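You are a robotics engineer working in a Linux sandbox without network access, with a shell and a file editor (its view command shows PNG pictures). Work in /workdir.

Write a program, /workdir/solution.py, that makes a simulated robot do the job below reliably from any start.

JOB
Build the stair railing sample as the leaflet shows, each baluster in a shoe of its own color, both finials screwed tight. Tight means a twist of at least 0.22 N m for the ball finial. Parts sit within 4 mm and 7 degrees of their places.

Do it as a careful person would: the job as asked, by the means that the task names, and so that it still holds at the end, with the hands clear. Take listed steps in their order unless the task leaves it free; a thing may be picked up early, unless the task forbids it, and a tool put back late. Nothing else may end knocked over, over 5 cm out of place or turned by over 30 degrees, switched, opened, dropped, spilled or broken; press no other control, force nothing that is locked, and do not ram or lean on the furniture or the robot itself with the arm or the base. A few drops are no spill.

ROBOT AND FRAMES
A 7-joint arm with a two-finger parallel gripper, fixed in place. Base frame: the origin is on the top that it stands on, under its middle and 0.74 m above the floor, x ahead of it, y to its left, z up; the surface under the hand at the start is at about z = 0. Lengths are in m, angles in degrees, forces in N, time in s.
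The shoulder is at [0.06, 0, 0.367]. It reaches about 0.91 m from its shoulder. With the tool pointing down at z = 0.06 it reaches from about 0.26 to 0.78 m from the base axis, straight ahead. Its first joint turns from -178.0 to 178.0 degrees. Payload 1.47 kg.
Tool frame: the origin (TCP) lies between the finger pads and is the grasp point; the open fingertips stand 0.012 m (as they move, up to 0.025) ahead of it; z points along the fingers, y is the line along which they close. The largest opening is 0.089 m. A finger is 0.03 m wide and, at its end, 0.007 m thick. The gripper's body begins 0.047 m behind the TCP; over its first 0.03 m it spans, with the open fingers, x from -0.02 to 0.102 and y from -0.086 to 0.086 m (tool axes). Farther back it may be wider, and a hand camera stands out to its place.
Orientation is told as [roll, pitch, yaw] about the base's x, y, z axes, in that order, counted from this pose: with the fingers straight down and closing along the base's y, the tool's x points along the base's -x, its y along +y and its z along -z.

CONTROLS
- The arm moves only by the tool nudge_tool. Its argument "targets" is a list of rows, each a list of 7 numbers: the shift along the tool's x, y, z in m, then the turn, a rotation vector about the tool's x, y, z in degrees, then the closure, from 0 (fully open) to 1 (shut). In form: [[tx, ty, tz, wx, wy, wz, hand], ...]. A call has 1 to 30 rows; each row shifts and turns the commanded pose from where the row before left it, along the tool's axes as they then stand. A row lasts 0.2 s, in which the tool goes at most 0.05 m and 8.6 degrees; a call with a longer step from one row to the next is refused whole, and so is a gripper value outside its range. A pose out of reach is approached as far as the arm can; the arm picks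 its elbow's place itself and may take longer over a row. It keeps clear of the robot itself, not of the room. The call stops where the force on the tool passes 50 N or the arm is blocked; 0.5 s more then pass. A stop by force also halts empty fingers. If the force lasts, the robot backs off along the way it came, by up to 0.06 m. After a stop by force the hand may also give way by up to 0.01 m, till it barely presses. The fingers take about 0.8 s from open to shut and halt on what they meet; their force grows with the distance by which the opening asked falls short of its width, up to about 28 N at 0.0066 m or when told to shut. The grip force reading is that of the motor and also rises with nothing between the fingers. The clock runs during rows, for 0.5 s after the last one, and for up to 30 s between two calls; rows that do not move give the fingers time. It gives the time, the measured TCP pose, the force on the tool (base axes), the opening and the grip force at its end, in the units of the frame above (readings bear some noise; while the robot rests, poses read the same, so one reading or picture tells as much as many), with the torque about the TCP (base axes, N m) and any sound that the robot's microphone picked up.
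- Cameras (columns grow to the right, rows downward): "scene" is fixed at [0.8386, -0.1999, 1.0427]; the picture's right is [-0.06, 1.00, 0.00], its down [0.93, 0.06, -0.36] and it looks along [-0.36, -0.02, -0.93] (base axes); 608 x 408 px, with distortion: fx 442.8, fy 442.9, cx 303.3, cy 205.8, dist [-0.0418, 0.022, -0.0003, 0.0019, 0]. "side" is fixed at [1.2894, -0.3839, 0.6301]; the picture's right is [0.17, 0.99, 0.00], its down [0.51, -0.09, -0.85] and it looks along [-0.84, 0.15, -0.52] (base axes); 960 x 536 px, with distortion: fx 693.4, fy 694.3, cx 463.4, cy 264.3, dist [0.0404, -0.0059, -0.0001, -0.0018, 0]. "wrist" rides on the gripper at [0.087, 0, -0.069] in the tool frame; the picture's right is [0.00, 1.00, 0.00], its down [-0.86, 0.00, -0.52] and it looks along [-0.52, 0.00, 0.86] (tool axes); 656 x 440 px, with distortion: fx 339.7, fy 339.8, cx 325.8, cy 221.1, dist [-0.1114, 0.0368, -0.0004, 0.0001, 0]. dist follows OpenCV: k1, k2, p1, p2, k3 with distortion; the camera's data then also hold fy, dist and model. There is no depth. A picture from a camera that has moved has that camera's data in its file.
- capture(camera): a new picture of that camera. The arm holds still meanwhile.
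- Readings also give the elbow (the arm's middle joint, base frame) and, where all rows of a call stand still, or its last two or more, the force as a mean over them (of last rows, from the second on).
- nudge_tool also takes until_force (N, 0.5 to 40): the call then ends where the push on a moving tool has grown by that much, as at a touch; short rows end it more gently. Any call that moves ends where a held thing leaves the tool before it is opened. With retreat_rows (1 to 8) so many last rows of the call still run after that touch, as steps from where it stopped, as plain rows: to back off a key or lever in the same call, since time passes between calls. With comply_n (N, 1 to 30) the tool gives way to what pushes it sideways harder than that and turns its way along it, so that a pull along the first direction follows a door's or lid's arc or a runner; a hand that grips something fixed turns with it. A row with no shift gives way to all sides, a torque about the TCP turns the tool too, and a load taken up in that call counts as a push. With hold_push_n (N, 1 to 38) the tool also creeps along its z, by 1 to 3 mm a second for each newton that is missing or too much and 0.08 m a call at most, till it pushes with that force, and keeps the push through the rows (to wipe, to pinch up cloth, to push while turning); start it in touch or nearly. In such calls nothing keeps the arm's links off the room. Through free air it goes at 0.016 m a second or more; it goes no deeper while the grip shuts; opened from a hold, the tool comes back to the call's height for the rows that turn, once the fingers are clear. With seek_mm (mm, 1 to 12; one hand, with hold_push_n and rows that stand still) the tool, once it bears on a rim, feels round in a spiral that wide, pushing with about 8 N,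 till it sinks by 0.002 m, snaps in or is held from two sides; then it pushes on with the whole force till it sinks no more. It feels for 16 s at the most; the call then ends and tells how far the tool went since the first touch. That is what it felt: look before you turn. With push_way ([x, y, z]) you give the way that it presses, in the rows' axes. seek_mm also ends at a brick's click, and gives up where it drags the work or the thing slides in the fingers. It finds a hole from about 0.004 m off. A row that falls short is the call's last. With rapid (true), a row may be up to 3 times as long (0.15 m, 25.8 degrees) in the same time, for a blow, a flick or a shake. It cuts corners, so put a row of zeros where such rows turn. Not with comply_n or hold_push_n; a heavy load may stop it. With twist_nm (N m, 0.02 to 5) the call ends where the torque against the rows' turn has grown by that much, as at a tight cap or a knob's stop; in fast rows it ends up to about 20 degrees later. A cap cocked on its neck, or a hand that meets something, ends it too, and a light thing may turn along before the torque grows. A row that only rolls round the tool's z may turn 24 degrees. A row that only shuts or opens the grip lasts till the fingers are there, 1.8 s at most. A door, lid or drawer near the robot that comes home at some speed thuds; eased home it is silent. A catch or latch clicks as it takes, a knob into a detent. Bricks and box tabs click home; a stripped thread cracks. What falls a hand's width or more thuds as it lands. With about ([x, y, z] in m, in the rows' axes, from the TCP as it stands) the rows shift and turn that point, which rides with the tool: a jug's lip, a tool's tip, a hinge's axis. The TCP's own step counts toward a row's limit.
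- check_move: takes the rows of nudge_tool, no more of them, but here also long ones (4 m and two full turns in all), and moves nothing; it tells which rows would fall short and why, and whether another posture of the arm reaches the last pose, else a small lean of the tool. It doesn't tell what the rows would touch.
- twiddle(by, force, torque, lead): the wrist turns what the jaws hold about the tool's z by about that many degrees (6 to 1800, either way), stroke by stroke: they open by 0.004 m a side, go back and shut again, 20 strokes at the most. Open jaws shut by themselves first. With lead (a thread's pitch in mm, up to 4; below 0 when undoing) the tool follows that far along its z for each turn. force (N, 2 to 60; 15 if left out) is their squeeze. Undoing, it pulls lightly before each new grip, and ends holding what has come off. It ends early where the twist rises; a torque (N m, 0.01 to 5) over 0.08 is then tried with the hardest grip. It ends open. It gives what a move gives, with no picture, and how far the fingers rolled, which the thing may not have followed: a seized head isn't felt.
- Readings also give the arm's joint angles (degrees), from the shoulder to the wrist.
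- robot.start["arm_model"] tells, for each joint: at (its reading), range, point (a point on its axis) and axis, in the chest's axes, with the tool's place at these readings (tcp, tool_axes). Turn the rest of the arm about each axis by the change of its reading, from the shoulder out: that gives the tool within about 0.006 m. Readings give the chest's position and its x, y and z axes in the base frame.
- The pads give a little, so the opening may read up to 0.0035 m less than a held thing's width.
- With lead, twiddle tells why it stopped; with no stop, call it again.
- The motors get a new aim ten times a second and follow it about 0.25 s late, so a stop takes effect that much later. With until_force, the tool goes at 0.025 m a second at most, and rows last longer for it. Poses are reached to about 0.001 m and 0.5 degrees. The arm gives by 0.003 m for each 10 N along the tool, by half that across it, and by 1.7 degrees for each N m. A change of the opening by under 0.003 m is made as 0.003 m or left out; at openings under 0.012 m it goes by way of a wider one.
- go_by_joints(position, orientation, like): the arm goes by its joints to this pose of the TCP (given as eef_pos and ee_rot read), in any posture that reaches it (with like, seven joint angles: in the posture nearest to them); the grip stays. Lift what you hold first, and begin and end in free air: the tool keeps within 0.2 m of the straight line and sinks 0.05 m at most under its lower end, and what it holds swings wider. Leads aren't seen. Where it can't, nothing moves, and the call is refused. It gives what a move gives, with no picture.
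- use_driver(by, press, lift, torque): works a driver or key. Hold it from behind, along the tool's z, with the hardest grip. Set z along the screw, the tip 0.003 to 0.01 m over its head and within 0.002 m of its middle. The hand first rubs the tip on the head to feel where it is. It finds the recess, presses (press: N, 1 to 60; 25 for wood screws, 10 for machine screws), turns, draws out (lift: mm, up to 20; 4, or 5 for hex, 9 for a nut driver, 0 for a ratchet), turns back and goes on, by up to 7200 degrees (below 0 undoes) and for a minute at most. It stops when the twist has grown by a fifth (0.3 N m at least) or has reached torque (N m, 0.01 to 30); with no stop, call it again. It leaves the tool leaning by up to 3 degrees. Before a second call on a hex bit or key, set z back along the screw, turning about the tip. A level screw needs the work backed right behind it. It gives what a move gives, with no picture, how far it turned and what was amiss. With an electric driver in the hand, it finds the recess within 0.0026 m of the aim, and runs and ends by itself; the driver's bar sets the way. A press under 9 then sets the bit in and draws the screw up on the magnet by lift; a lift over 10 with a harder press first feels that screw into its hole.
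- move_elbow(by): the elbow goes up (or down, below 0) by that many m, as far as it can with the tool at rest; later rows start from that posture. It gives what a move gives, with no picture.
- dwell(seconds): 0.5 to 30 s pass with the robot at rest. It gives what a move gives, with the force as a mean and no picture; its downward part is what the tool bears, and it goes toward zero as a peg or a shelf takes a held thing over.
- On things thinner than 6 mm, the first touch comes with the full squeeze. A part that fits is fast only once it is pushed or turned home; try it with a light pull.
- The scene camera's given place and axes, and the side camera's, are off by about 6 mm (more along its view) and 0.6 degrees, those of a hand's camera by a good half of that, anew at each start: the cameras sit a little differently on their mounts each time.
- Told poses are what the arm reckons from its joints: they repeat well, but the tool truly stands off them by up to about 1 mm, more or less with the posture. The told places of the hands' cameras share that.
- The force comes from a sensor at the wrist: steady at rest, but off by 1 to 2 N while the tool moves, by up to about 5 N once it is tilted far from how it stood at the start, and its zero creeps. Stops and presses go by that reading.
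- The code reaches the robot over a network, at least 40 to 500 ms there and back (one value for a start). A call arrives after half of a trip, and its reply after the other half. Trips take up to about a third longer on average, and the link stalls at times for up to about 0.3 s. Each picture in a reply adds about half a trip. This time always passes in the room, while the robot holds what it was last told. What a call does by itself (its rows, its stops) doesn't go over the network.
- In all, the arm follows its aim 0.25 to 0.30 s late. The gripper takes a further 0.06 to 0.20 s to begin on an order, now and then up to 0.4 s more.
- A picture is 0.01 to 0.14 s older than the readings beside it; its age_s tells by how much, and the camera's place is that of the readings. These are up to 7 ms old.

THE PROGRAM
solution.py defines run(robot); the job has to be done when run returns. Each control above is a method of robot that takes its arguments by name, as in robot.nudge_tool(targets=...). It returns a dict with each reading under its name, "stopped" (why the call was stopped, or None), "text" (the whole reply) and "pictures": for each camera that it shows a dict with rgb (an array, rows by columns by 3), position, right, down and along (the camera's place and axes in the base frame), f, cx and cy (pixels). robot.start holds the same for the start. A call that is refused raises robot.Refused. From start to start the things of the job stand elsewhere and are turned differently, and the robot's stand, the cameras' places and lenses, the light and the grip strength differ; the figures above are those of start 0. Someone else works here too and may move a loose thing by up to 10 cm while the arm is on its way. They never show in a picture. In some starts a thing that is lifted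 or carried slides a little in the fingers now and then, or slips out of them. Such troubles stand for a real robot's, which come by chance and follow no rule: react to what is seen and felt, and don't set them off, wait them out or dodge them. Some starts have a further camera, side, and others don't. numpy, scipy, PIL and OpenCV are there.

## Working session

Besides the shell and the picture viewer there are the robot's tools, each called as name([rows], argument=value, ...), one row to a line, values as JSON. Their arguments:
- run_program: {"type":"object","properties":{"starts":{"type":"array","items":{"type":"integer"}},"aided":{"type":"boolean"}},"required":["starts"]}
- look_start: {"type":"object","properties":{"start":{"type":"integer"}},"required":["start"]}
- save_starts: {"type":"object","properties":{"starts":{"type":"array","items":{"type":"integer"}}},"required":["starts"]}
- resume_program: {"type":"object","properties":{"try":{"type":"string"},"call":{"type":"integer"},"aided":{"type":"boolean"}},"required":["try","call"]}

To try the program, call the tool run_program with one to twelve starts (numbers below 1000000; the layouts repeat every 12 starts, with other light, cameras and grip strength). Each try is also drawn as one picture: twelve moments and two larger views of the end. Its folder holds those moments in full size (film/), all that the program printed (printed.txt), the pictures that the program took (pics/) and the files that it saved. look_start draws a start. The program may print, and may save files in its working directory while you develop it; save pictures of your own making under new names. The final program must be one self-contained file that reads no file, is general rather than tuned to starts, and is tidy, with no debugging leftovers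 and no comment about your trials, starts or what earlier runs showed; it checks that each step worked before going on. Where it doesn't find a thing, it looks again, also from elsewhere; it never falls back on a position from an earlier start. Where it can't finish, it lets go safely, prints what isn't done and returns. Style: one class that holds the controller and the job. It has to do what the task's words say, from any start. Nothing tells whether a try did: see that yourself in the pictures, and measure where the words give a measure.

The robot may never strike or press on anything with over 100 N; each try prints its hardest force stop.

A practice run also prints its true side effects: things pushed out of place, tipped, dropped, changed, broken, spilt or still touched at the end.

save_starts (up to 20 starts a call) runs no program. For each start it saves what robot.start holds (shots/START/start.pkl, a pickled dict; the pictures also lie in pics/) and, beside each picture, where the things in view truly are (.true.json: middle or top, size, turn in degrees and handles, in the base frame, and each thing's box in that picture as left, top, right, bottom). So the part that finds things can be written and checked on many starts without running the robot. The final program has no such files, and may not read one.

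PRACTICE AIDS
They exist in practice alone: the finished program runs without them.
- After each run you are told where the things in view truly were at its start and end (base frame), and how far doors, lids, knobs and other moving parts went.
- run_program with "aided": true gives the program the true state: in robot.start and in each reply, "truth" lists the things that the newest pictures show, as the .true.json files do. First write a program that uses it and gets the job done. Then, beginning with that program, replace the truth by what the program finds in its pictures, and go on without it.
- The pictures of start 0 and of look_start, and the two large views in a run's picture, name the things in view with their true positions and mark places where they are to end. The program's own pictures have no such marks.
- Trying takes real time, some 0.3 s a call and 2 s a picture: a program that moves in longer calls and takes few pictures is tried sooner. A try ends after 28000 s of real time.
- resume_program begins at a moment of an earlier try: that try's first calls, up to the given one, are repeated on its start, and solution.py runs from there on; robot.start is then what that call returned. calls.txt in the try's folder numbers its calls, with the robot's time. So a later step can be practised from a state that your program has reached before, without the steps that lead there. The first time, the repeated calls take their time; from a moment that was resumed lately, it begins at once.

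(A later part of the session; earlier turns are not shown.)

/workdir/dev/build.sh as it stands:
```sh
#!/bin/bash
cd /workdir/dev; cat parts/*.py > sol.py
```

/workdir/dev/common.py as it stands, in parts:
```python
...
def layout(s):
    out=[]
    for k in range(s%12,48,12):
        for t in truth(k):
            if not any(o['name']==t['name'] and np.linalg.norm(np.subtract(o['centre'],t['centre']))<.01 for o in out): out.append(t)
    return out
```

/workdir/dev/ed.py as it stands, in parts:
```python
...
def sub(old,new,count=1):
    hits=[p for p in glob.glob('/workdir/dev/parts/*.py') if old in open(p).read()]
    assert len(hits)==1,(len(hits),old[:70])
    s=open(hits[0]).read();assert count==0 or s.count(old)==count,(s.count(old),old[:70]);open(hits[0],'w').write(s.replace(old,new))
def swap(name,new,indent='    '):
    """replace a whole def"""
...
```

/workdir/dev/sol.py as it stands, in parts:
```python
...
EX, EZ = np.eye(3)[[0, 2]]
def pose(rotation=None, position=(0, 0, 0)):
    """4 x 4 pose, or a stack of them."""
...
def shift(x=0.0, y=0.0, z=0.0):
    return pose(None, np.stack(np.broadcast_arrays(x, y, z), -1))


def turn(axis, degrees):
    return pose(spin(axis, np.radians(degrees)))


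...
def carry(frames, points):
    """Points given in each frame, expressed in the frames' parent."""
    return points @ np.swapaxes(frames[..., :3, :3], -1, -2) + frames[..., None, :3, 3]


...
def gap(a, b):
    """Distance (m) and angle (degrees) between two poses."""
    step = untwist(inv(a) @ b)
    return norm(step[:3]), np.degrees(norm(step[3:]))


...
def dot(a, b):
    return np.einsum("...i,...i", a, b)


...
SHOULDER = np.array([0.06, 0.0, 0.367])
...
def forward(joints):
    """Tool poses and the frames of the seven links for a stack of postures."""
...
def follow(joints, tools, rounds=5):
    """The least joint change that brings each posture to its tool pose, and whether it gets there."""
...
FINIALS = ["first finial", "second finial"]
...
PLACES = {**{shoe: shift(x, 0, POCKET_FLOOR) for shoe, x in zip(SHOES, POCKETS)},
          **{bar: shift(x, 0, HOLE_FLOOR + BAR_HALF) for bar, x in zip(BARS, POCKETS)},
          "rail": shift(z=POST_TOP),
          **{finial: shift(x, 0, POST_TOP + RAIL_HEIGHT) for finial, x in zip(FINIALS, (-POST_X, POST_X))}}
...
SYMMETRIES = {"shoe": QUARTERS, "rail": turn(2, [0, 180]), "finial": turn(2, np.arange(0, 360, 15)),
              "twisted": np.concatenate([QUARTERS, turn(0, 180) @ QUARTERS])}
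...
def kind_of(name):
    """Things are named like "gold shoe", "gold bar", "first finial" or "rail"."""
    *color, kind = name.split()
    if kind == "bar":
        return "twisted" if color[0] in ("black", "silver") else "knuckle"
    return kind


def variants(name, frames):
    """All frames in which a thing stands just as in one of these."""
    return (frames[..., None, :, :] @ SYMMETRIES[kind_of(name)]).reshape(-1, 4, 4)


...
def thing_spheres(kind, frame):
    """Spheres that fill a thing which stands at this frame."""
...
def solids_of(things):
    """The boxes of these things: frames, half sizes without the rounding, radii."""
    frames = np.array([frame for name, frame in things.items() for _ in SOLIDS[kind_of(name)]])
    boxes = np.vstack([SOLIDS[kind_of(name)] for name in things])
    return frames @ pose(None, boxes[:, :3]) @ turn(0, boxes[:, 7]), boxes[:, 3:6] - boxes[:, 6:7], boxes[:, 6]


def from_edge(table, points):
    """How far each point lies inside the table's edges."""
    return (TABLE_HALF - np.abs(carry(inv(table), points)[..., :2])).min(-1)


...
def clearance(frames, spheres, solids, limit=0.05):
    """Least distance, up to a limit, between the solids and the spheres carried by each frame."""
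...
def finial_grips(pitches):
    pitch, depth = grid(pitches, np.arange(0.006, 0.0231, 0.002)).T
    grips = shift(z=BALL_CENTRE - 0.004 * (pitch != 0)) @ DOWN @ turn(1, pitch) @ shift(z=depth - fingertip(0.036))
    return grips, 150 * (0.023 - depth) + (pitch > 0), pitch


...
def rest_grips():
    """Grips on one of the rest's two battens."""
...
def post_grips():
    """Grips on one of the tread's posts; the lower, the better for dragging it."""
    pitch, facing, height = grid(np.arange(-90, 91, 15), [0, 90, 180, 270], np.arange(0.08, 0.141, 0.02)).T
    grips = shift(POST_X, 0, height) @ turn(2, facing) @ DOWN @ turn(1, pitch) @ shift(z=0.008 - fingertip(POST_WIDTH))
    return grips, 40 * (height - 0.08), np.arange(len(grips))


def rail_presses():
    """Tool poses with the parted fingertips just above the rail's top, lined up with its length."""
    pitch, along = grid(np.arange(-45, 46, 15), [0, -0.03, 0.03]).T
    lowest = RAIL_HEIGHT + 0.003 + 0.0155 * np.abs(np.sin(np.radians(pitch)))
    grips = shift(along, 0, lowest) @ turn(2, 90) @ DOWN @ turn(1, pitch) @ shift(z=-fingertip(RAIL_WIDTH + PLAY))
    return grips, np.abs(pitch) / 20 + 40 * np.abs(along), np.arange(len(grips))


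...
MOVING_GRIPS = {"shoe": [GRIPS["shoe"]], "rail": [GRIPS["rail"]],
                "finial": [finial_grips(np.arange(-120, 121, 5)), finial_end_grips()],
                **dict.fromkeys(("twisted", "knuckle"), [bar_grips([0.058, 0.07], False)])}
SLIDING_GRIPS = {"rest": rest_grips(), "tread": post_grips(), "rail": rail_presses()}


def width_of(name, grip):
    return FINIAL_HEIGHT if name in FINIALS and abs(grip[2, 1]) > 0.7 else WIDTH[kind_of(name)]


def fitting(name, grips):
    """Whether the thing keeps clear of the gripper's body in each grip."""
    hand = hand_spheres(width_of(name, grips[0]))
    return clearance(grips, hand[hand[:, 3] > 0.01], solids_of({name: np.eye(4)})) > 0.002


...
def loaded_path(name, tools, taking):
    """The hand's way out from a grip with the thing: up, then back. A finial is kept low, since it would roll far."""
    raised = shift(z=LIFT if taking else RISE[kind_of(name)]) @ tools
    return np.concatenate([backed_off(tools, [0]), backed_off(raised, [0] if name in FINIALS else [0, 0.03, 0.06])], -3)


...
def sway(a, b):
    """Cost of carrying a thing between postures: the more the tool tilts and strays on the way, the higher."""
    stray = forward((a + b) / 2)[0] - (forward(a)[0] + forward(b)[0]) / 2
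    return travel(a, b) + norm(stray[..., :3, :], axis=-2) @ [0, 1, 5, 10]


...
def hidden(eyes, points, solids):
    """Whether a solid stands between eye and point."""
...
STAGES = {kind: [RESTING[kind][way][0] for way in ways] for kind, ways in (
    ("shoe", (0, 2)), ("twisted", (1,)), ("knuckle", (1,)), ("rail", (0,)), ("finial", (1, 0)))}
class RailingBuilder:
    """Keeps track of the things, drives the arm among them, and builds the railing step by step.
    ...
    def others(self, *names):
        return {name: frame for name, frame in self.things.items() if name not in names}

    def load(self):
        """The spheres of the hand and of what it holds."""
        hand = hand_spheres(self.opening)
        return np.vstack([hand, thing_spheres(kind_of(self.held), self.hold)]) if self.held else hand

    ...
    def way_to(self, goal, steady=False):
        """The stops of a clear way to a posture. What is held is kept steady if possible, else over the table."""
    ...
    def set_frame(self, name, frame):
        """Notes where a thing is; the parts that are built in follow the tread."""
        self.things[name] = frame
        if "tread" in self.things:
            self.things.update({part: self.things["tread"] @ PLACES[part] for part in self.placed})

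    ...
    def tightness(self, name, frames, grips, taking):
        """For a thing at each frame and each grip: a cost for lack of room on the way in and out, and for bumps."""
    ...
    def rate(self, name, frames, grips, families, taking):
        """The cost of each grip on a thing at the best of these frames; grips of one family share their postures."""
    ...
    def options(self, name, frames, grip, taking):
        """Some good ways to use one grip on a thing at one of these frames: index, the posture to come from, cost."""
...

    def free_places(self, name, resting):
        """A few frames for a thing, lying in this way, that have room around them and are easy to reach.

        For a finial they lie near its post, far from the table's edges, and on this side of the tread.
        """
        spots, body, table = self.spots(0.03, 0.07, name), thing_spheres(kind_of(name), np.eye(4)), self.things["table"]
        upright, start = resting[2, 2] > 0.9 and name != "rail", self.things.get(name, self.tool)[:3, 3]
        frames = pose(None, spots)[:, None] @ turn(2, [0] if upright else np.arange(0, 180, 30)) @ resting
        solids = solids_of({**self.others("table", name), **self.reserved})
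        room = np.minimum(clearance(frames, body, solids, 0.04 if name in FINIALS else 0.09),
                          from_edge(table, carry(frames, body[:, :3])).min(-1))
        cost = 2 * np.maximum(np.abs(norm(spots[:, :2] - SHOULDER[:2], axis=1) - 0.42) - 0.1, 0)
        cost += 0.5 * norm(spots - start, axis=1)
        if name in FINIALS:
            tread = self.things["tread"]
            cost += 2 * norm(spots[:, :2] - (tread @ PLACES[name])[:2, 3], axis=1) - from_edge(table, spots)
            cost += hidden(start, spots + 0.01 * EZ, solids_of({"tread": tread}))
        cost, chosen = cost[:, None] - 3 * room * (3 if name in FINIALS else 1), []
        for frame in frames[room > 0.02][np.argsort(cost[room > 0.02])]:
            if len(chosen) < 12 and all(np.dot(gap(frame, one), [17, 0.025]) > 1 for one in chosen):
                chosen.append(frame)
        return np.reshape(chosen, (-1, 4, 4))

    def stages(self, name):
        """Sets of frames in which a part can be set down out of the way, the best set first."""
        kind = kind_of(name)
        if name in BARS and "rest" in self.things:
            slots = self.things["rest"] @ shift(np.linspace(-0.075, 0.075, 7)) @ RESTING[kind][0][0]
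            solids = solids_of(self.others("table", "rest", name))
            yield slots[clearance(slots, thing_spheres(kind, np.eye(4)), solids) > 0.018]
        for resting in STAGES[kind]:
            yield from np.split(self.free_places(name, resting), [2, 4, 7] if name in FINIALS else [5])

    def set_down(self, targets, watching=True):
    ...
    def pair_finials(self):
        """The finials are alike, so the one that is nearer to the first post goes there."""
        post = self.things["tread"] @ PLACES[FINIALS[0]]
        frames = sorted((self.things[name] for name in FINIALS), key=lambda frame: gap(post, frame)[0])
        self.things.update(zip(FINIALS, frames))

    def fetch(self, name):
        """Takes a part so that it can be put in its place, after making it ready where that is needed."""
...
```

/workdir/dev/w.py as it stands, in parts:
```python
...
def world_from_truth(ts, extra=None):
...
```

```bash
cd /workdir/dev; sh build.sh; grep -n "STAGES\b" -A6 parts/50_vision.py | head -40; grep -n "^RESTING" -A14 parts/50_vision.py; cat > k23.py <<'E'
from w import *
import sol,time,sys,types
for lay in map(int,sys.argv[1:]):
    b=RailingBuilder(types.SimpleNamespace(start=load(lay)));W=world_from_truth(layout(lay),1);W['first finial'],W['second finial']=W.pop('left finial'),W.pop('right finial');b.things=W
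    if lay==10: W['tread']=shift(.127,-.195)@turn(2,30)
    b.placed=list(PLACES)[:9];b.set_frame('tread',W['tread']);b.pair_finials();o=[]
    for n in FINIALS:
        g,c,f=MOVING_GRIPS['finial'][0]
        r=b.rate(n,variants(n,W[n]),g,f,True)
        print(lay,n,W[n][:3,3],W[n][:3,2],'take',np.unique(f[np.isfinite(r)]))
E
OMP_NUM_THREADS=1 python3 k23.py 0 5 9
```

```text
78:RESTING = {
79-    "leaflet": [(shift(), 70, 0)], "tread": [(shift(), 180, 0)], "rest": [(shift(), 180, 0)],
80-    "rail": [(shift(), 180, 0)],
81-    "shoe": [(shift(), 90, 0), (shift(z=SHOE_HEIGHT) @ turn(0, 180), 90, 0.15),
82-             (shift(0, 0.008, 0.015) @ turn(0, 90), 360, 0.15)],
83-    "twisted": [(shift(z=0.018) @ turn(0, 90), 180, 0), (shift(z=0.0085) @ turn(0, 90), 180, 0.1)],
84-    "knuckle": [(shift(z=0.018) @ turn(0, 90), 180, 0), (shift(z=0.0115) @ turn(0, 90), 180, 0.1)],
85-    "finial": [(shift(0, 0.024, 0.017) @ turn(0, 88), 360, 0), (shift(), 1, 0.05)],
86-}
87-
88-
89-# ---------------------------------------------------------------- pictures
90-
91-def tints(rgb, cast=None):
92-    """Log red/green, log green/blue and log brightness, counted from the grey of the table."""
0 first finial [ 0.424 -0.149  0.017] [-0.89  -0.454  0.035] take [-120. -115. -110. -105. -100.  -95.  -90.  -85.  -80.  110.  115.  120.]
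0 second finial [ 0.117 -0.355  0.017] [0.965 0.259 0.035] take [-115. -110. -105. -100.  -95.  -90.  -85.  -80.  -75.  -70.  -65.  -60.  -55.  -50.   50.   55.   60.   65.   70.   75.   80.   85.   90.   95.  100.  105.  110.  115.]
5 first finial [0.223 0.003 0.017] [-0.707 -0.707  0.035] take [-120. -115. -110. -105. -100.  -95.  -90.  -85.  -80.  -75.   95.  100.  105.  110.  115.  120.]
5 second finial [0.272 0.13  0.017] [-0.974  0.225  0.035] take [-120. -115. -110. -105. -100.  -95.  -90.  -85.  -80.  -75.   90.   95.  100.  105.  110.  115.  120.]
9 first finial [ 0.058 -0.309  0.017] [-0.707 -0.707  0.035] take [-100.  -95.  -90.  -85.  -80.  -75.  -70.  -65.  -60.  -55.   75.   80.   85.   90.   95.  100.  105.  110.  115.]
9 second finial [0.181 0.113 0.017] [-0.035 -0.999  0.035] take []
```

```bash
cd /workdir/dev; cat > k23.py <<'E'
from w import *
import sol,time,sys,types
for lay in map(int,sys.argv[1:]):
    b=RailingBuilder(types.SimpleNamespace(start=load(lay)));W=world_from_truth(layout(lay),1);W['first finial'],W['second finial']=W.pop('left finial'),W.pop('right finial');b.things=W
    if lay==10: W['tread']=shift(.127,-.195)@turn(2,30)
    b.placed=list(PLACES)[:9];b.set_frame('tread',W['tread']);b.pair_finials();o=[]
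    for n in FINIALS:
        g,c,f=MOVING_GRIPS['finial'][0]
        r=b.rate(n,variants(n,W[n]),g,f,True)
        u=np.unique(f[np.isfinite(r)])
        print(lay,n,W[n][:3,3],'take',u[u<0].max(initial=-999),u[u>0].min(initial=999), 'post',(W['tread']@PLACES[n])[:2,3])
        P=b.free_places(n,STAGES['finial'][0]);o=[]
        for F in P:
            r=b.rate(n,variants(n,F),g,f,False);u=np.unique(f[np.isfinite(r)])
            o.append('%s %d..%d'%(carry(inv(W['tread']),F[None,:3,3])[0,:2].round(2),u.min(initial=0),u.max(initial=0)))
        print(' ; '.join(o))
E
OMP_NUM_THREADS=1 python3 k23.py 0 5; grep -n "finial" ../runs/025_start24/log.txt | grep grip | head; grep -n "finial" ../runs/025_start29/log.txt | grep grip | head
```

```text
0 first finial [ 0.424 -0.149  0.017] take -80.0 110.0 post [ 0.449 -0.379]
[-0.08 -0.12] -45..70 ; [-0.02 -0.12] -45..70 ; [-0.14 -0.12] -45..70 ; [ 0.04 -0.12] -45..70 ; [-0.05 -0.18] -45..70 ; [ 0.01 -0.18] -45..70 ; [ 0.1  -0.12] -45..70 ; [-0.11 -0.18] -45..70 ; [-0.2  -0.12] -45..70 ; [ 0.07 -0.18] -45..70 ; [-0.17 -0.18] -45..70 ; [ 0.13 -0.18] -45..70
0 second finial [ 0.117 -0.355  0.017] take -50.0 50.0 post [ 0.263 -0.165]
[0.1  0.12] -45..70 ; [0.04 0.12] -45..70 ; [0.16 0.12] -45..70 ; [0.1  0.18] -45..65 ; [-0.02  0.12] -45..70 ; [0.04 0.18] -45..70 ; [0.16 0.18] -45..70 ; [-0.02  0.18] -45..70 ; [0.1  0.24] -45..70 ; [0.22 0.12] -45..70 ; [-0.08  0.12] -45..70 ; [0.16 0.24] -45..70
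5 first finial [0.223 0.003 0.017] take -75.0 95.0 post [ 0.503 -0.354]
[-0.05 -0.12] -45..70 ; [0.1  0.12] -45..70 ; [ 0.01 -0.12] -45..70 ; [-0.11 -0.12] -45..70 ; [ 0.07 -0.12] -45..70 ; [-0.05 -0.18] -45..70 ; [-0.17 -0.12] -45..70 ; [0.1  0.18] -45..70 ; [ 0.13 -0.12] -45..70 ; [ 0.01 -0.18] -45..70 ; [0.16 0.12] -45..70 ; [ 0.07 -0.18] -45..70
5 second finial [0.272 0.13  0.017] take -75.0 90.0 post [ 0.299 -0.156]
[0.13 0.12] -45..70 ; [ 0.16 -0.12] -45..70 ; [ 0.1  -0.12] -45..70 ; [ 0.22 -0.09] -45..70 ; [0.19 0.12] -45..70 ; [ 0.04 -0.12] -45..70 ; [0.25 0.03] -45..65 ; [0.13 0.18] -45..70 ; [ 0.22 -0.15] -45..70 ; [ 0.16 -0.18] -45..70 ; [ 0.22 -0.03] -45..70 ; [ 0.1  -0.18] -45..70
712:* grip first finial 7.94 -85.00
761:* grip first finial 9.19 70.00
821:* grip first finial 6.38 0.00
903:* grip second finial 10.72 60.00
964:* grip second finial 6.61 0.00
692:* grip first finial 9.53 -115.00
741:* grip first finial 9.40 70.00
801:* grip first finial 6.02 0.00
822:* grip first finial 5.87 0.00
891:* grip second finial 8.16 -105.00
941:* grip second finial 9.69 60.00
1002:* grip second finial 6.21 0.00
```

```bash
cd /workdir/dev; cat ed.py; python3 - <<'E'
from ed import *
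swap('free_places','''    def free_places(self, name, resting):
        """A few frames for a thing, lying in this way, that have room around them and are easy to reach.

        A finial is stood up near its post, far from the table's edges, and on this side of the tread.
        """
        spots, body, table = self.spots(0.03, 0.07, name), thing_spheres(kind_of(name), np.eye(4)), self.things["table"]
        upright, start = resting[2, 2] > 0.9 and name != "rail", self.things.get(name, self.tool)[:3, 3]
        frames = pose(None, spots)[:, None] @ turn(2, [0] if upright else np.arange(0, 180, 30)) @ resting
        room = np.minimum(clearance(frames, body, solids_of({**self.others("table", name), **self.reserved}), 0.09),
                          from_edge(table, carry(frames, body[:, :3])).min(-1))
        cost = 2 * np.maximum(np.abs(norm(spots[:, :2] - SHOULDER[:2], axis=1) - 0.42) - 0.1, 0)
        cost += 0.5 * norm(spots - start, axis=1) - (from_edge(table, spots) if name in FINIALS else 0)
        worth, chosen = 3 * room, []
        if upright and name in FINIALS:
            tread, worth = self.things["tread"], 9 * np.minimum(room, 0.04)
            cost += 2 * norm(spots[:, :2] - (tread @ PLACES[name])[:2, 3], axis=1)
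            cost += hidden(start, spots + 0.01 * EZ, solids_of({"tread": tread}))
        for frame in frames[room > 0.02][np.argsort((cost[:, None] - worth)[room > 0.02])]:
            if len(chosen) < 12 and all(np.dot(gap(frame, one), [17, 0.025]) > 1 for one in chosen):
                chosen.append(frame)
        return np.reshape(chosen, (-1, 4, 4))
''')
E
sh build.sh
cat > k22.py <<'E'
from w import *
import sol,time,sys,types
for lay in map(int,sys.argv[1:]):
    b=RailingBuilder(types.SimpleNamespace(start=load(lay)));W=world_from_truth(layout(lay),1);W['first finial'],W['second finial']=W.pop('left finial'),W.pop('right finial');b.things=W
    if lay==10: W['tread']=shift(.127,-.195)@turn(2,30)
    b.placed=list(PLACES)[:9];b.set_frame('tread',W['tread']);b.pair_finials();o=[]
    def take(n,g,q):
        F=b.things.pop(n);b.held,b.hold,b.opening=n,inv(g),width_of(n,g);b.tool=loaded_path(n,F@g,True)[-1];b.joints=follow(q[None],b.tool[None],8)[0][0]
    def set_down(T):
        n=b.held;g=inv(b.hold)
        V=variants(n,T);ix,ps,cs=b.options(n,V,g,False);od=np.argsort(cs+sway(b.joints,ps));j=next((k for k in od[:96:8] if b.way_to(ps[k],True)),None);s=j is not None;j=j if s else od[0];st=b.way_to(ps[j])
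        Q=np.vstack([np.linspace(x,y,8) for x,y in zip([b.joints]+st,st)]);P=forward(Q)[0]@b.hold@shift(z=.0235)
        o.append('%s%s L%.2f z%.2f e%.2f'%('up' if V[ix[j]][2,2]>.9 else 'lie','' if s else ' RRT',norm(np.diff(P[:,:3,3],axis=0),axis=1).sum(),P[:,2,3].max()-.0235,from_edge(W['table'],P[:,:3,3]).min()))
        b.things[n]=V[ix[j]];b.held=None;b.joints=st[-1]
    b.take,b.set_down=take,set_down
    t=time.time()
    for n in FINIALS:
        try:
            b.fetch(n);set_down(b.things['tread']@PLACES[n])
        except RuntimeError as e: o.append(str(e))
        b.things[n]=b.things['tread']@PLACES[n];o.append('|')
    print(lay,' ; '.join(o),round(time.time()-t),flush=True)
E
(OMP_NUM_THREADS=1 python3 k22.py 0 1 2 3 4 5 > /tmp/a.txt 2>&1 &  OMP_NUM_THREADS=1 python3 k22.py 6 7 8 9 10 11 > /tmp/b.txt 2>&1; wait); cat /tmp/a.txt /tmp/b.txt
```

```text
import glob
def sub(old,new,count=1):
    hits=[p for p in glob.glob('/workdir/dev/parts/*.py') if old in open(p).read()]
    assert len(hits)==1,(len(hits),old[:70])
    s=open(hits[0]).read();assert count==0 or s.count(old)==count,(s.count(old),old[:70]);open(hits[0],'w').write(s.replace(old,new))
def swap(name,new,indent='    '):
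    """replace a whole def"""
    import re
    hits=[p for p in glob.glob('/workdir/dev/parts/*.py') if '\n'+indent+'def '+name+'(' in open(p).read()]
    assert len(hits)==1,(hits,name)
    s=open(hits[0]).read();i=s.index('\n'+indent+'def '+name+'(')+1
    m=re.search(r'\n+(?= {0,%d}[^ \n])'%len(indent),s[i:]);j=i+m.start() if m else len(s.rstrip('\n'))
    open(hits[0],'w').write(s[:i]+new.strip('\n')+s[j:] if new else s[:i].rstrip('\n')+s[j:])
0 lie L0.04 z0.02 e0.13 ; up L0.13 z0.03 e0.13 ; up L0.33 z0.24 e0.16 ; | ; up L0.10 z0.03 e0.21 ; up L0.33 z0.21 e0.28 ; | 8
1 up RRT L0.41 z0.13 e0.24 ; up L0.33 z0.21 e0.28 ; | ; up L0.13 z0.03 e0.10 ; up L0.33 z0.24 e0.17 ; | 7
2 up L0.31 z0.03 e0.30 ; up L0.32 z0.21 e0.28 ; | ; lie L0.08 z0.02 e0.10 ; up L0.26 z0.03 e0.10 ; up L0.33 z0.24 e0.17 ; | 7
3 up L0.20 z0.03 e0.30 ; up L0.37 z0.21 e0.28 ; | ; up RRT L0.62 z0.25 e0.23 ; up L0.33 z0.21 e0.28 ; | 39
4 up L0.18 z0.03 e0.27 ; up L0.32 z0.21 e0.28 ; | ; up L0.13 z0.03 e0.19 ; up RRT L0.57 z0.31 e0.22 ; | 12
5 lie RRT L1.06 z0.29 e0.14 ; lie L0.01 z0.02 e0.24 ; lie L0.01 z0.02 e0.24 ; lie L0.01 z0.02 e0.24 ; lie L0.01 z0.02 e0.24 ; there is no grip on the first finial ; | ; lie RRT L1.86 z0.53 e0.08 ; lie L0.01 z0.02 e0.24 ; lie L0.01 z0.02 e0.24 ; lie L0.01 z0.02 e0.24 ; lie L0.01 z0.02 e0.24 ; there is no grip on the second finial ; | 32
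6 up L0.30 z0.09 e0.16 ; up L0.39 z0.21 e0.16 ; | ; up L0.12 z0.03 e0.07 ; up L0.32 z0.21 e0.14 ; | 7
7 up L0.25 z0.03 e0.25 ; up L0.37 z0.21 e0.28 ; | ; up L0.16 z0.03 e0.14 ; up L0.32 z0.21 e0.14 ; | 6
8 up L0.16 z0.03 e0.23 ; up L0.35 z0.21 e0.28 ; | ; lie RRT L1.61 z0.31 e0.07 ; up L0.47 z0.24 e0.24 ; up RRT L1.02 z0.42 e0.20 ; | 14
9 lie L0.02 z0.02 e0.27 ; up L0.24 z0.10 e0.27 ; up L0.35 z0.21 e0.28 ; | ; lie L0.17 z0.02 e0.10 ; up L0.43 z0.03 e0.10 ; up L0.34 z0.21 e0.14 ; | 10
10 lie L0.18 z0.02 e0.17 ; up RRT L1.46 z0.16 e0.07 ; up L0.37 z0.22 e0.28 ; | ; up L0.13 z0.03 e0.16 ; up L0.38 z0.21 e0.12 ; | 10
11 up L0.24 z0.06 e0.16 ; up L0.42 z0.21 e0.16 ; | ; up L0.16 z0.03 e0.08 ; up L0.32 z0.21 e0.18 ; | 5
```

```bash
cd /workdir/dev; python3 - <<'E'
from ed import *
sub('''        upright, start = resting[2, 2] > 0.9 and name != "rail", self.things.get(name, self.tool)[:3, 3]
        frames = pose(None, spots)[:, None] @ turn(2, [0] if upright else np.arange(0, 180, 30)) @ resting
''','''        upright, start = resting[2, 2] > 0.9 and name != "rail", self.things.get(name, self.tool)
        headings = [0] if upright else np.arange(0, 360 if name in FINIALS else 180, 30)
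        frames = pose(None, spots)[:, None] @ turn(2, headings) @ resting
''')
sub('''        cost += 0.5 * norm(spots - start, axis=1) - (from_edge(table, spots) if name in FINIALS else 0)
        worth, chosen = 3 * room, []
''','''        cost += 0.5 * norm(spots - start[:3, 3], axis=1) - (from_edge(table, spots) if name in FINIALS else 0)
        worth, chosen = 3 * room + 0.01 * frames[..., :3, 2] @ start[:3, 2], []
''')
sub('''hidden(start, spots + 0.01 * EZ''','''hidden(start[:3, 3], spots + 0.01 * EZ''')
sub('''            yield from np.split(self.free_places(name, resting), [2, 4, 7] if name in FINIALS else [5])
''','''            frames = self.free_places(name, resting)
            if name in FINIALS and resting[2, 2] < 0.9 and len(frames):
                index = self.options(name, variants(name, frames), RAISING_GRIP, True)[0]
                frames = frames[np.unique(index // len(SYMMETRIES[kind]))]
            yield from np.split(frames, [2, 4, 7] if name in FINIALS else [5])
''')
sub('''SLIDING_GRIPS = {"rest": rest_grips(), "tread": post_grips(), "rail": rail_presses()}
''','''SLIDING_GRIPS = {"rest": rest_grips(), "tread": post_grips(), "rail": rail_presses()}
RAISING_GRIP = finial_grips([60])[0][3]    # a finial is laid down only where this grip can stand it up again
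''')
E
sh build.sh
(OMP_NUM_THREADS=1 python3 k22.py 0 2 5 3 > /tmp/a.txt 2>&1 &  OMP_NUM_THREADS=1 python3 k22.py 8 9 10 > /tmp/b.txt 2>&1; wait); cat /tmp/a.txt /tmp/b.txt
```

```text
0 there is no grip on the first finial ; | ; up L0.10 z0.03 e0.21 ; up L0.33 z0.22 e0.28 ; | 6
2 up L0.31 z0.03 e0.30 ; up L0.32 z0.21 e0.28 ; | ; there is no grip on the second finial ; | 4
5 there is no grip on the first finial ; | ; there is no grip on the second finial ; | 5
3 up L0.20 z0.03 e0.30 ; up L0.37 z0.21 e0.28 ; | ; up RRT L0.62 z0.25 e0.23 ; up L0.33 z0.21 e0.28 ; | 40
8 up L0.16 z0.03 e0.23 ; up L0.35 z0.21 e0.28 ; | ; there is no grip on the second finial ; | 3
9 there is no grip on the first finial ; | ; there is no grip on the second finial ; | 5
10 there is no grip on the first finial ; | ; up L0.06 z0.03 e0.19 ; up L0.36 z0.21 e0.17 ; | 5
```

```bash
cd /workdir/dev; cat > k23.py <<'E'
from w import *
import sol,time,sys,types
b=RailingBuilder(types.SimpleNamespace(start=load(0)));W=world_from_truth(layout(0),1);b.things={k:W[k] for k in ('stand','table')}
n=FINIALS[0];F=shift(.4,-.1)@STAGES['finial'][1]
for p in (45,50,55,60,65,70,75):
    g=finial_grips([p])[0]
    print(p,b.tightness(n,variants(n,F),g,True).min(0),fitting(n,g).astype(int),b.tightness(n,variants(n,shift(.4,-.1)),g,False).min(0))
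E
python3 k23.py
```

```text
45 [1.373   inf   inf   inf   inf   inf   inf   inf   inf] [1 1 1 1 1 1 1 1 1] [0.408 0.477 0.574 0.72  0.966 1.467   inf   inf   inf]
50 [1.111 1.975   inf   inf   inf   inf   inf   inf   inf] [1 1 1 1 1 1 1 1 1] [0.432 0.501 0.597 0.739 0.969 1.408 2.57    inf   inf]
55 [0.909 1.47    inf   inf   inf   inf   inf   inf   inf] [1 1 1 1 1 1 1 1 1] [0.451 0.519 0.609 0.738 0.936 1.28  2.021   inf   inf]
60 [0.755 1.132 2.265   inf   inf   inf   inf   inf   inf] [1 1 1 1 1 1 1 1 1] [0.466 0.528 0.608 0.717 0.874 1.118 1.552 2.537   inf]
65 [0.636 0.898 1.532   inf   inf   inf   inf   inf   inf] [1 1 1 1 1 1 1 1 1] [0.475 0.528 0.595 0.68  0.794 0.955 1.196 1.6   2.417]
70 [0.542 0.731 1.12  2.395   inf   inf   inf   inf   inf] [1 1 1 1 1 1 1 1 1] [0.521 0.572 0.634 0.712 0.81  0.941 1.121 1.387 1.818]
75 [0.468 0.607 0.862 1.485   inf   inf   inf   inf   inf] [1 1 1 1 1 1 1 1 1] [inf inf inf inf inf inf inf inf inf]
```

```bash
cd /workdir/dev; python3 - <<'E'
from ed import *
sub('finial_grips([60])[0][3]','finial_grips([60])[0][1]')
E
sh build.sh
(OMP_NUM_THREADS=1 python3 k22.py 0 2 5 > /tmp/a.txt 2>&1 &  OMP_NUM_THREADS=1 python3 k22.py 8 9 10 > /tmp/b.txt 2>&1; wait); cat /tmp/a.txt /tmp/b.txt
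```

```text
0 lie L0.04 z0.02 e0.13 ; up L0.08 z0.03 e0.13 ; up L0.43 z0.24 e0.16 ; | ; up L0.10 z0.03 e0.21 ; up L0.33 z0.22 e0.28 ; | 8
2 up L0.31 z0.03 e0.30 ; up L0.32 z0.21 e0.28 ; | ; lie L0.08 z0.02 e0.10 ; up L0.26 z0.03 e0.10 ; up L0.33 z0.24 e0.17 ; | 7
5 lie RRT L1.10 z0.45 e0.16 ; up L0.22 z0.10 e0.24 ; up L0.47 z0.29 e0.28 ; | ; lie L0.19 z0.02 e0.10 ; up L0.22 z0.03 e0.07 ; up L0.34 z0.21 e0.15 ; | 16
8 up L0.16 z0.03 e0.23 ; up L0.35 z0.21 e0.28 ; | ; lie RRT L1.31 z0.27 e0.06 ; up L0.13 z0.05 e0.24 ; up RRT L0.80 z0.27 e0.21 ; | 14
9 lie L0.04 z0.02 e0.24 ; up L0.12 z0.03 e0.24 ; up L0.35 z0.21 e0.28 ; | ; lie L0.17 z0.02 e0.10 ; up L0.37 z0.03 e0.10 ; up L0.32 z0.21 e0.14 ; | 9
10 lie L0.18 z0.02 e0.17 ; up RRT L1.14 z0.15 e0.11 ; up L0.37 z0.22 e0.28 ; | ; up L0.06 z0.03 e0.19 ; up L0.36 z0.22 e0.17 ; | 11
```

```bash
cd /workdir/dev; sed -i "s|        b.things\[n\]=V\[ix\[j\]\];b.held=None|        o[-1]+=' w%.1f'%sway(b.joints,ps[j])+('' if s else ' %s %s'%(np.degrees(b.joints).round(),np.degrees(ps[j]).round()))\n        b.things[n]=V[ix[j]];b.held=None|" k22.py
(OMP_NUM_THREADS=1 python3 k22.py 1 5 4 > /tmp/a.txt 2>&1 &  OMP_NUM_THREADS=1 python3 k22.py 8 10 > /tmp/b.txt 2>&1; wait); cat /tmp/a.txt /tmp/b.txt
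```

```text
1 up RRT L0.41 z0.13 e0.24 w4.9 [ 34.  66. -65. 147. 115.  46. 120.] [  -8.   61.  -45.  139.  153.   95. -149.] ; up L0.33 z0.21 e0.28 w0.9 ; | ; up L0.13 z0.03 e0.10 w1.9 ; up L0.33 z0.24 e0.17 w1.3 ; | 7
5 lie RRT L1.10 z0.45 e0.16 w7.2 [ 95.  37. -56. 164.  44.  37. -55.] [  1.  73. -75. 154. 111.  97.  26.] ; up L0.22 z0.10 e0.24 w5.7 ; up L0.47 z0.29 e0.28 w5.4 ; | ; lie L0.19 z0.02 e0.10 w0.9 ; up L0.22 z0.03 e0.07 w3.3 ; up L0.34 z0.21 e0.15 w1.4 ; | 16
4 up L0.18 z0.03 e0.27 w3.9 ; up L0.32 z0.21 e0.28 w0.9 ; | ; up L0.13 z0.03 e0.19 w3.1 ; up RRT L0.57 z0.31 e0.22 w1.7 [ 33.  87. -77. 138.  98.  79. -90.] [  77.   87. -116.  155.   65.   98.  -90.] ; | 11
8 up L0.16 z0.03 e0.23 w3.0 ; up L0.35 z0.21 e0.28 w1.2 ; | ; lie RRT L1.31 z0.27 e0.06 w1.5 [ 156.  -30. -128.  166.  -63.   20.   79.] [ 137.  -27. -141.  143.  -54.   38.  -17.] ; up L0.13 z0.05 e0.24 w5.5 ; up RRT L0.80 z0.27 e0.21 w6.2 [ 95.  50. -67. 158.  93.  45. -40.] [ 66. -37. -36. 159. -26.  55.  60.] ; | 14
10 lie L0.18 z0.02 e0.17 w1.0 ; up RRT L1.14 z0.15 e0.11 w7.4 [-13.  40.  54. 139. -64.  58.   4.] [-45.  62. -46. 125. -15.  48. 137.] ; up L0.37 z0.22 e0.28 w1.7 ; | ; up L0.06 z0.03 e0.19 w1.9 ; up L0.36 z0.22 e0.17 w1.8 ; | 10
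```

```bash
cd /workdir; cp dev/wrap.py solution.py; cat solution.py; cat dev/dbg.py; cat dev/lg.sh
```

```text
import sys;sys.path.insert(0,'/workdir/dev')
from dbg import *
import traceback
def run(robot):
    sol.print=lambda t:None if t.startswith('Trouble') else print(t[:60])
    b=Dev(robot)
    try: b.build()
    except Exception as e: print(traceback.format_exc()[-900:])
    finally: b.dump();say('END cpu %.0f'%time.process_time())
import sys,time,pickle
sys.path.insert(0,'/workdir/dev')
from w import *
import sol
np.set_printoptions(precision=4,suppress=True,linewidth=200)
LOG=open('log.txt','w')
def say(*a):
    print(*[('%.2f'%x if isinstance(x,float) else (x*1000).round(1) if isinstance(x,np.ndarray) else x) for x in a],file=LOG,flush=True)
class Spy:
    """logs every call"""
    def __init__(s,r): s.r=r;s.start=r.start;s.Refused=r.Refused;s.n=0;s.truth=None;s.last=r.start
    def __getattr__(s,k):
        def f(**a):
            s.n+=1
            try: r=getattr(s.r,k)(**a)
            except Exception as e: say('  #%d %s REFUSED %s'%(s.n,k,e),{x:np.round(y,3).tolist() for x,y in a.items() if x!='targets'},'from',s.last['joint angles']);raise
            if r.get('truth'): s.truth=r['truth']
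            o={x:y for x,y in a.items() if x not in('targets','position','orientation','like','camera')}
            if k!='capture' and k!='check_move':
                s.last=r
                say('  #%d %s t%.0f p%s r%s F%s M%s op%.4f %s %s'%(s.n,k[:3],r['time_s'],r['eef_pos'],r['ee_rot'],r['contact_force'],r['moment'],r['opening'],o or '',r.get('stopped') or ''))
                extra=[l for l in r['text'].split('\n') if not l.split(':')[0] in('time_s','eef_pos','ee_rot','contact_force','moment','opening','finger_force','joint angles','elbow','chest position','chest axes','mean force','stops so far',"joints allow a turn about the tool's z of")]
                if k=='go_by_joints' and np.abs(np.subtract(a['like'],r['joint angles'])).max()>8: extra.append('POSTURE OFF %s'%np.subtract(r['joint angles'],a['like']).round(0))
                if extra: say('     TEXT',' | '.join(extra)[:500])
            return r
        return f
KEYS=('balks','bumps','reserved','things','placed','rest_stops','tread_start','held','hold','sighted','closure','width','mount','mount_doubt','cast','eye','cells','unseen','rng','tool','joints','opening')
class Dev(RailingBuilder):
    def __init__(s,robot):
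        if 'wrist' not in robot.start.get('pictures',{}): robot.start['pictures']=robot.capture(camera='wrist')['pictures']
        s.log=[];s.offs={};s.snaps={};super().__init__(Spy(robot))
    def wrist_view(s,p):
        s.log.append(dict(p={**p,'rgb':cv2.imencode('.png',p['rgb'])[1]},tool=s.tool,opening=s.opening,things=dict(s.things),held=s.held,hold=s.hold,mount=s.mount,cast=s.cast,n=s.robot.n,joints=s.joints,truth=s.robot.truth))
        say('  pic',len(s.log)-1)
        return super().wrist_view(p)
    def capture(s):
        v=super().capture()
        th=dict(s.things)
        if s.held: th[s.held]=s.tool@s.hold
        for n,F in th.items():
            key={'rail':'handrail','rest':'baluster rest','tread':'stair tread'}.get(n) or ('finial' if 'finial' in n else n.split()[0]+' shoe' if 'shoe' in n else n.split()[0]+' '+kind_of(n) if 'bar' in n else None)
            T=s.tr(key) if key else []
            if not T: continue
            c=carry(F,np.array([[0,0,{'shoe':.01,'rail':.014,'finial':.0235,'tread':.098,'rest':.006}.get(kind_of(n),0)]]))[0]
            t=min(T,key=lambda t:norm(c-t[0]));d=t[0]-c
            if n==s.held: say('  TRUEHOLD',n,s.tool[:3,:3].T@d,'tilt',t[2],'est %.0f'%np.degrees(np.arccos(min(F[2,2],1))),'yaw',t[1],'est %.0f'%heading(F))
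            elif norm(d)>.004 and (len(T)>1 or 'finial' not in n or norm(d)<.02) and norm(d-s.offs.get(n,0))>.002: s.offs[n]=d;say('  OFF',n,d,'tilt',t[2])
        return v
    def trace(s,*a): say(*a,'#%d'%s.robot.n) if a[0]=='TROUBLE' else say('*',*a)
    def install(s,n): say('INSTALL',n,'call',s.robot.n,'cpu %.0f'%time.process_time());s.snap();super().install(n)
    def snap(s): s.snaps[s.robot.n]=pickle.dumps({k:getattr(s,k) for k in KEYS});pickle.dump(s.snaps,open('snaps.pkl','wb'))
    def restore(s,run,n):
        for k,v in pickle.loads(pickle.load(open(f'/workdir/runs/{run}/snaps.pkl','rb'))[n]).items(): setattr(s,k,v)
        s.robot.n=n
    def dump(s):
        for k in range(0,len(s.log),40): pickle.dump(s.log[k:k+40],open('log_%02d.pkl'%(k//40),'wb'))
    def cheat(s,lay):
        W=world_from_truth(layout(lay),1);W['first finial'],W['second finial']=W.pop('left finial'),W.pop('right finial');s.things=W
        T=W['tread'];V=[];pts=carry(T,grid(np.linspace(-.17,.17,12),[-.05,0,.05],[.031]))
        for k in range(4): V.append(s.look(pts,np.ones(len(pts)),.24,['tread'],V))
        T,M=fit(V,'tread',T,T,ON_TOP,s.screens('tread'),[.004]*3+[.008]*3,(10,7,5,3,2,1.5,1.5));s.things['tread']=T
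        s.mount,s.mount_doubt,s.cast=M,.002,np.median([v.cast for v in V],0);s.eye=s.eye@M
    def save_state(s,name): pickle.dump({k:getattr(s,k) for k in('things','placed','held','hold','closure','mount','mount_doubt','cast','eye')},open(f'/workdir/dev/state_{name}.pkl','wb'));say('STATE',name,'at call',s.robot.n)
    def load_state(s,name):
        for k,v in pickle.load(open(f'/workdir/dev/state_{name}.pkl','rb')).items(): setattr(s,k,v)
    def tr(b,key): return [(t['centre'],t['yaw'],t.get('tilt')) for t in b.robot.truth or [] if all(k in t['name'] for k in key.split())]
#!/bin/bash
# lg.sh RUN  -> compact trouble summary
for d in /workdir/runs/$1*; do echo "== $(basename $d) $(grep -E '^END' $d/log.txt) $(tail -1 $d/printed.txt | cut -c1-150)"; grep -E "^TROUB" $d/log.txt | sed 's/TROUBLE/|/' | tr '\n' ' '; echo; done
```

run_program(starts=[35,58,51,53,56,57], aided=true)

```text
start 35: the program ran to its end; ended at 2465 s after 1098 calls; force stops 0; side effects: none; picture: runs/031_start35/film.png
truly, at the start (base frame, m): black baluster shoe middle [-0.006, 0.261, 0.01], turned 25.0 degrees; black twisted baluster middle [0.744, 0.272, 0.018], turned 150.0 degrees; gold baluster shoe middle [0.207, 0.129, 0.01], turned 117.0 degrees; gold knuckle baluster middle [0.789, 0.246, 0.018], turned 150.0 degrees; silver baluster shoe middle [0.373, 0.411, 0.01], turned 59.0 degrees; silver twisted baluster middle [0.834, 0.221, 0.018], turned 150.0 degrees; copper baluster shoe middle [0.182, 0.297, 0.01], turned -117.0 degrees; copper knuckle baluster middle [0.699, 0.298, 0.018], turned 150.0 degrees; oak handrail middle [0.386, 0.349, 0.014], turned -175.0 degrees; ball finial middle [0.089, 0.373, 0.018], turned 151.0 degrees; ball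 finial middle [0.197, 0.229, 0.018], turned -105.0 degrees
truly, at the end (base frame, m): black baluster shoe middle [0.52, 0.212, 0.037], turned 95.0 degrees; black twisted baluster middle [0.52, 0.212, 0.088], turned -175.0 degrees; gold baluster shoe middle [0.464, 0.207, 0.037], turned 95.0 degrees; gold knuckle baluster middle [0.464, 0.207, 0.088], turned -175.0 degrees; silver baluster shoe middle [0.409, 0.203, 0.037], turned 5.0 degrees; silver twisted baluster middle [0.409, 0.203, 0.088], turned -175.0 degrees; copper baluster shoe middle [0.353, 0.197, 0.037], turned -175.0 degrees; copper knuckle baluster middle [0.353, 0.197, 0.088], turned -175.0 degrees; oak handrail middle [0.401, 0.345, 0.024], turned -176.0 degrees; ball finial middle [0.089, 0.373, 0.018], turned 151.0 degrees; ball finial middle [0.197, 0.229, 0.018], turned -105.0 degrees; stair tread middle [0.436, 0.205, 0.098], turned -175.0 degrees
Not done: the rail is not built in; the first finial is not

start 58: the program ran to its end; ended at 4109 s after 2373 calls; force stops 0; side effects: none; picture: runs/031_start58/film.png
truly, at the start (base frame, m): black baluster shoe middle [0.296, -0.251, 0.01], turned -6.0 degrees; black twisted baluster middle [-0.139, -0.448, 0.018], turned 12.0 degrees; gold baluster shoe middle [0.375, -0.049, 0.01], turned -101.0 degrees; gold knuckle baluster middle [-0.19, -0.459, 0.018], turned 12.0 degrees; silver baluster shoe middle [0.288, 0.078, 0.01], turned -78.0 degrees; silver twisted baluster middle [-0.241, -0.47, 0.018], turned 12.0 degrees; copper baluster shoe middle [0.379, -0.14, 0.01], turned -27.0 degrees; copper knuckle baluster middle [-0.089, -0.437, 0.018], turned 12.0 degrees; oak handrail middle [0.163,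 -0.291, 0.014], turned 51.0 degrees; ball finial middle [0.182, 0.061, 0.018], turned -90.0 degrees; ball finial middle [0.367, 0.055, 0.018], turned -147.0 degrees; square soap bottle middle [0.667, 0.34, 0.045], turned 49.0 degrees; pump stand middle [0.605, 0.394, 0.02], turned 49.0 degrees; soap dish middle [0.754, 0.298, 0.009], turned 139.0 degrees
truly, at the end (base frame, m): black baluster shoe middle [0.054, -0.233, 0.037], turned 31.0 degrees; black twisted baluster middle [0.054, -0.233, 0.088], turned -149.0 degrees; gold baluster shoe middle [0.517, 0.09, 0.01], turned -90.0 degrees; gold knuckle baluster middle [-0.137, -0.448, 0.018], turned 12.0 degrees; silver baluster shoe middle [0.155, -0.178, 0.04], turned -149.0 degrees; silver twisted baluster middle [-0.241, -0.47, 0.018], turned 12.0 degrees; copper baluster shoe middle [0.195, -0.147, 0.04], turned -149.0 degrees; copper knuckle baluster middle [-0.089, -0.437, 0.018], turned 12.0 degrees; oak handrail middle [0.069, -0.472, 0.014], turned 60.0 degrees; ball finial middle [0.182, 0.061, 0.018], turned -90.0 degrees; ball finial middle [0.367, 0.055, 0.018], turned -147.0 degrees; square soap bottle middle [0.667, 0.34, 0.045], turned 49.0 degrees; pump stand middle [0.605, 0.394, 0.02], turned 49.0 degrees; soap dish middle [0.754, 0.298, 0.009], turned 139.0 degrees; votive candle middle [0.804, 0.359, 0.025], turned 49.0 degrees; marble soap caddy middle [0.722, 0.455, 0.011], turned 49.0 degrees
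Not done: the gold shoe is not built in; the gold bar is not

start 51: the program ran to its end; ended at 1945 s after 871 calls; force stops 0; side effects: none; picture: runs/031_start51/film.png
truly, at the start (base frame, m): black baluster shoe middle [0.427, 0.128, 0.01], turned 135.0 degrees; black twisted baluster middle [0.701, -0.384, 0.018], turned 113.0 degrees; gold baluster shoe middle [0.331, 0.199, 0.01], turned 160.0 degrees; gold knuckle baluster middle [0.721, -0.432, 0.018], turned 113.0 degrees; silver baluster shoe middle [0.554, -0.025, 0.01], turned -143.0 degrees; silver twisted baluster middle [0.741, -0.48, 0.018], turned 113.0 degrees; copper baluster shoe middle [0.471, 0.044, 0.01], turned -18.0 degrees; copper knuckle baluster middle [0.681, -0.336, 0.018], turned 113.0 degrees; oak handrail middle [0.548, -0.113, 0.014], turned 138.0 degrees; ball finial middle [0.254, -0.166, 0.018], turned 19.0 degrees; ball finial middle [0.223, 0.084, 0.018], turned 95.0 degrees; stair tread middle [0.468, -0.195, 0.098], turned 137.0 degrees; railing leaflet middle [0.493, -0.567, 0.133], turned 130.0 degrees; baluster rest middle [0.711, -0.408, 0.006], turned 113.0 degrees
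truly, at the end (base frame, m): 
Not done: the second finial is not built in; the baluster re

start 53: the program ran to its end; ended at 1053 s after 645 calls; force stops 0; side effects: none; picture: runs/031_start53/film.png
truly, at the start (base frame, m): black baluster shoe middle [0.335, 0.115, 0.01], turned -101.0 degrees; black twisted baluster middle [0.584, -0.488, 0.018], turned 157.0 degrees; gold baluster shoe middle [0.162, -0.306, 0.01], turned 10.0 degrees; gold knuckle baluster middle [0.632, -0.508, 0.018], turned 157.0 degrees; silver baluster shoe middle [0.325, 0.043, 0.01], turned 8.0 degrees; silver twisted baluster middle [0.68, -0.528, 0.018], turned 157.0 degrees; copper baluster shoe middle [0.217, -0.215, 0.01], turned 141.0 degrees; copper knuckle baluster middle [0.536, -0.468, 0.018], turned 157.0 degrees; oak handrail middle [0.482, -0.121, 0.014], turned 148.0 degrees; ball finial middle [0.206, -0.014, 0.018], turned 45.0 degrees; ball finial middle [0.249, 0.135, 0.018], turned -13.0 degrees; stair tread middle [0.401, -0.255, 0.098], turned 136.0 degrees
truly, at the end (base frame, m): black baluster shoe middle [0.462, -0.314, 0.037], turned 46.0 degrees; black twisted baluster middle [0.461, -0.314, 0.088], turned -44.0 degrees; gold baluster shoe middle [0.421, -0.275, 0.037], turned 47.0 degrees; gold knuckle baluster middle [0.421, -0.275, 0.088], turned -44.0 degrees; silver baluster shoe middle [0.381, -0.236, 0.037], turned 46.0 degrees; silver twisted baluster middle [0.38, -0.236, 0.088], turned -44.0 degrees; copper baluster shoe middle [0.341, -0.197, 0.037], turned 136.0 degrees; copper knuckle baluster middle [0.341, -0.196, 0.088], turned -44.0 degrees; oak handrail middle [0.4, -0.255, 0.17], turned 136.0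 degrees; ball finial middle [0.147, -0.003, 0.017], turned -120.0 degrees; ball finial middle [0.249, 0.135, 0.018], turned -13.0 degrees; stair tread middle [0.401, -0.255, 0.098], turned 136.0 degrees
Not done: the first finial is not built in; the second finia

start 56: the program ran to its end; ended at 1695 s after 799 calls; force stops 0; side effects: none; picture: runs/031_start56/film.png
truly, at the start (base frame, m): black baluster shoe middle [0.04, 0.3, 0.01], turned -37.0 degrees; black twisted baluster middle [0.733, 0.23, 0.018], turned 176.0 degrees; gold baluster shoe middle [0.294, 0.325, 0.01], turned 67.0 degrees; gold knuckle baluster middle [0.785, 0.227, 0.018], turned 176.0 degrees; silver baluster shoe middle [0.201, 0.198, 0.01], turned 8.0 degrees; silver twisted baluster middle [0.837, 0.223, 0.018], turned 176.0 degrees; copper baluster shoe middle [0.103, 0.281, 0.01], turned -107.0 degrees; copper knuckle baluster middle [0.682, 0.234, 0.018], turned 176.0 degrees; oak handrail middle [0.517, 0.349, 0.014], turned 2.0 degrees; ball finial middle [0.152, 0.182, 0.018], turned -79.0 degrees; ball finial middle [0.38, -0.041, 0.018], turned 104.0 degrees; stair tread middle [0.446, 0.159, 0.098], turned -174.0 degrees
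truly, at the end (base frame, m): 
The railing is built.

start 57: the program ran to its end; ended at 1731 s after 789 calls; force stops 0; side effects: none; picture: runs/031_start57/film.png
truly, at the start (base frame, m): black baluster shoe middle [0.345, -0.042, 0.01], turned 66.0 degrees; black twisted baluster middle [0.14, -0.666, 0.018], turned 92.0 degrees; gold baluster shoe middle [0.238, -0.116, 0.01], turned 42.0 degrees; gold knuckle baluster middle [0.141, -0.717, 0.018], turned 92.0 degrees; silver baluster shoe middle [0.327, -0.226, 0.01], turned 173.0 degrees; silver twisted baluster middle [0.143, -0.769, 0.018], turned 92.0 degrees; copper baluster shoe middle [0.387, -0.167, 0.01], turned -80.0 degrees; copper knuckle baluster middle [0.139, -0.614, 0.018], turned 92.0 degrees; oak handrail middle [0.401, -0.498, 0.014], turned -100.0 degrees; ball finial middle [0.041, -0.326, 0.018], turned 45.0 degrees; ball finial middle [0.18, 0.09, 0.018], turned 88.0 degrees; stair tread middle [0.19, -0.341, 0.098], turned 94.0 degrees
truly, at the end (base frame, m): black baluster shoe middle [0.196, -0.425, 0.037], turned -176.0 degrees; black twisted baluster middle [0.196, -0.425, 0.088], turned -86.0 degrees; gold baluster shoe middle [0.192, -0.369, 0.037], turned 4.0 degrees; gold knuckle baluster middle [0.192, -0.369, 0.088], turned 94.0 degrees; silver baluster shoe middle [0.189, -0.313, 0.037], turned -176.0 degrees; silver twisted baluster middle [0.188, -0.313, 0.088], turned 94.0 degrees; copper baluster shoe middle [0.184, -0.257, 0.037], turned -86.0 degrees; copper knuckle baluster middle [0.184, -0.257, 0.088], turned 94.0 degrees; oak handrail middle [0.19, -0.34, 0.17], turned -86.0 degrees; ball finial middle [0.2, -0.483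, 0.208], turned -51.0 degrees; ball finial middle [0.18, -0.199, 0.208], turned 165.0 degrees; stair tread middle [0.19, -0.341, 0.098], turned 94.0 degrees; railing leaflet middle [-0.086, -0.663, 0.133], turned 95.0 degrees; baluster rest middle [0.14, -0.692, 0.006], turned 91.0 degrees
The railing is built.
```

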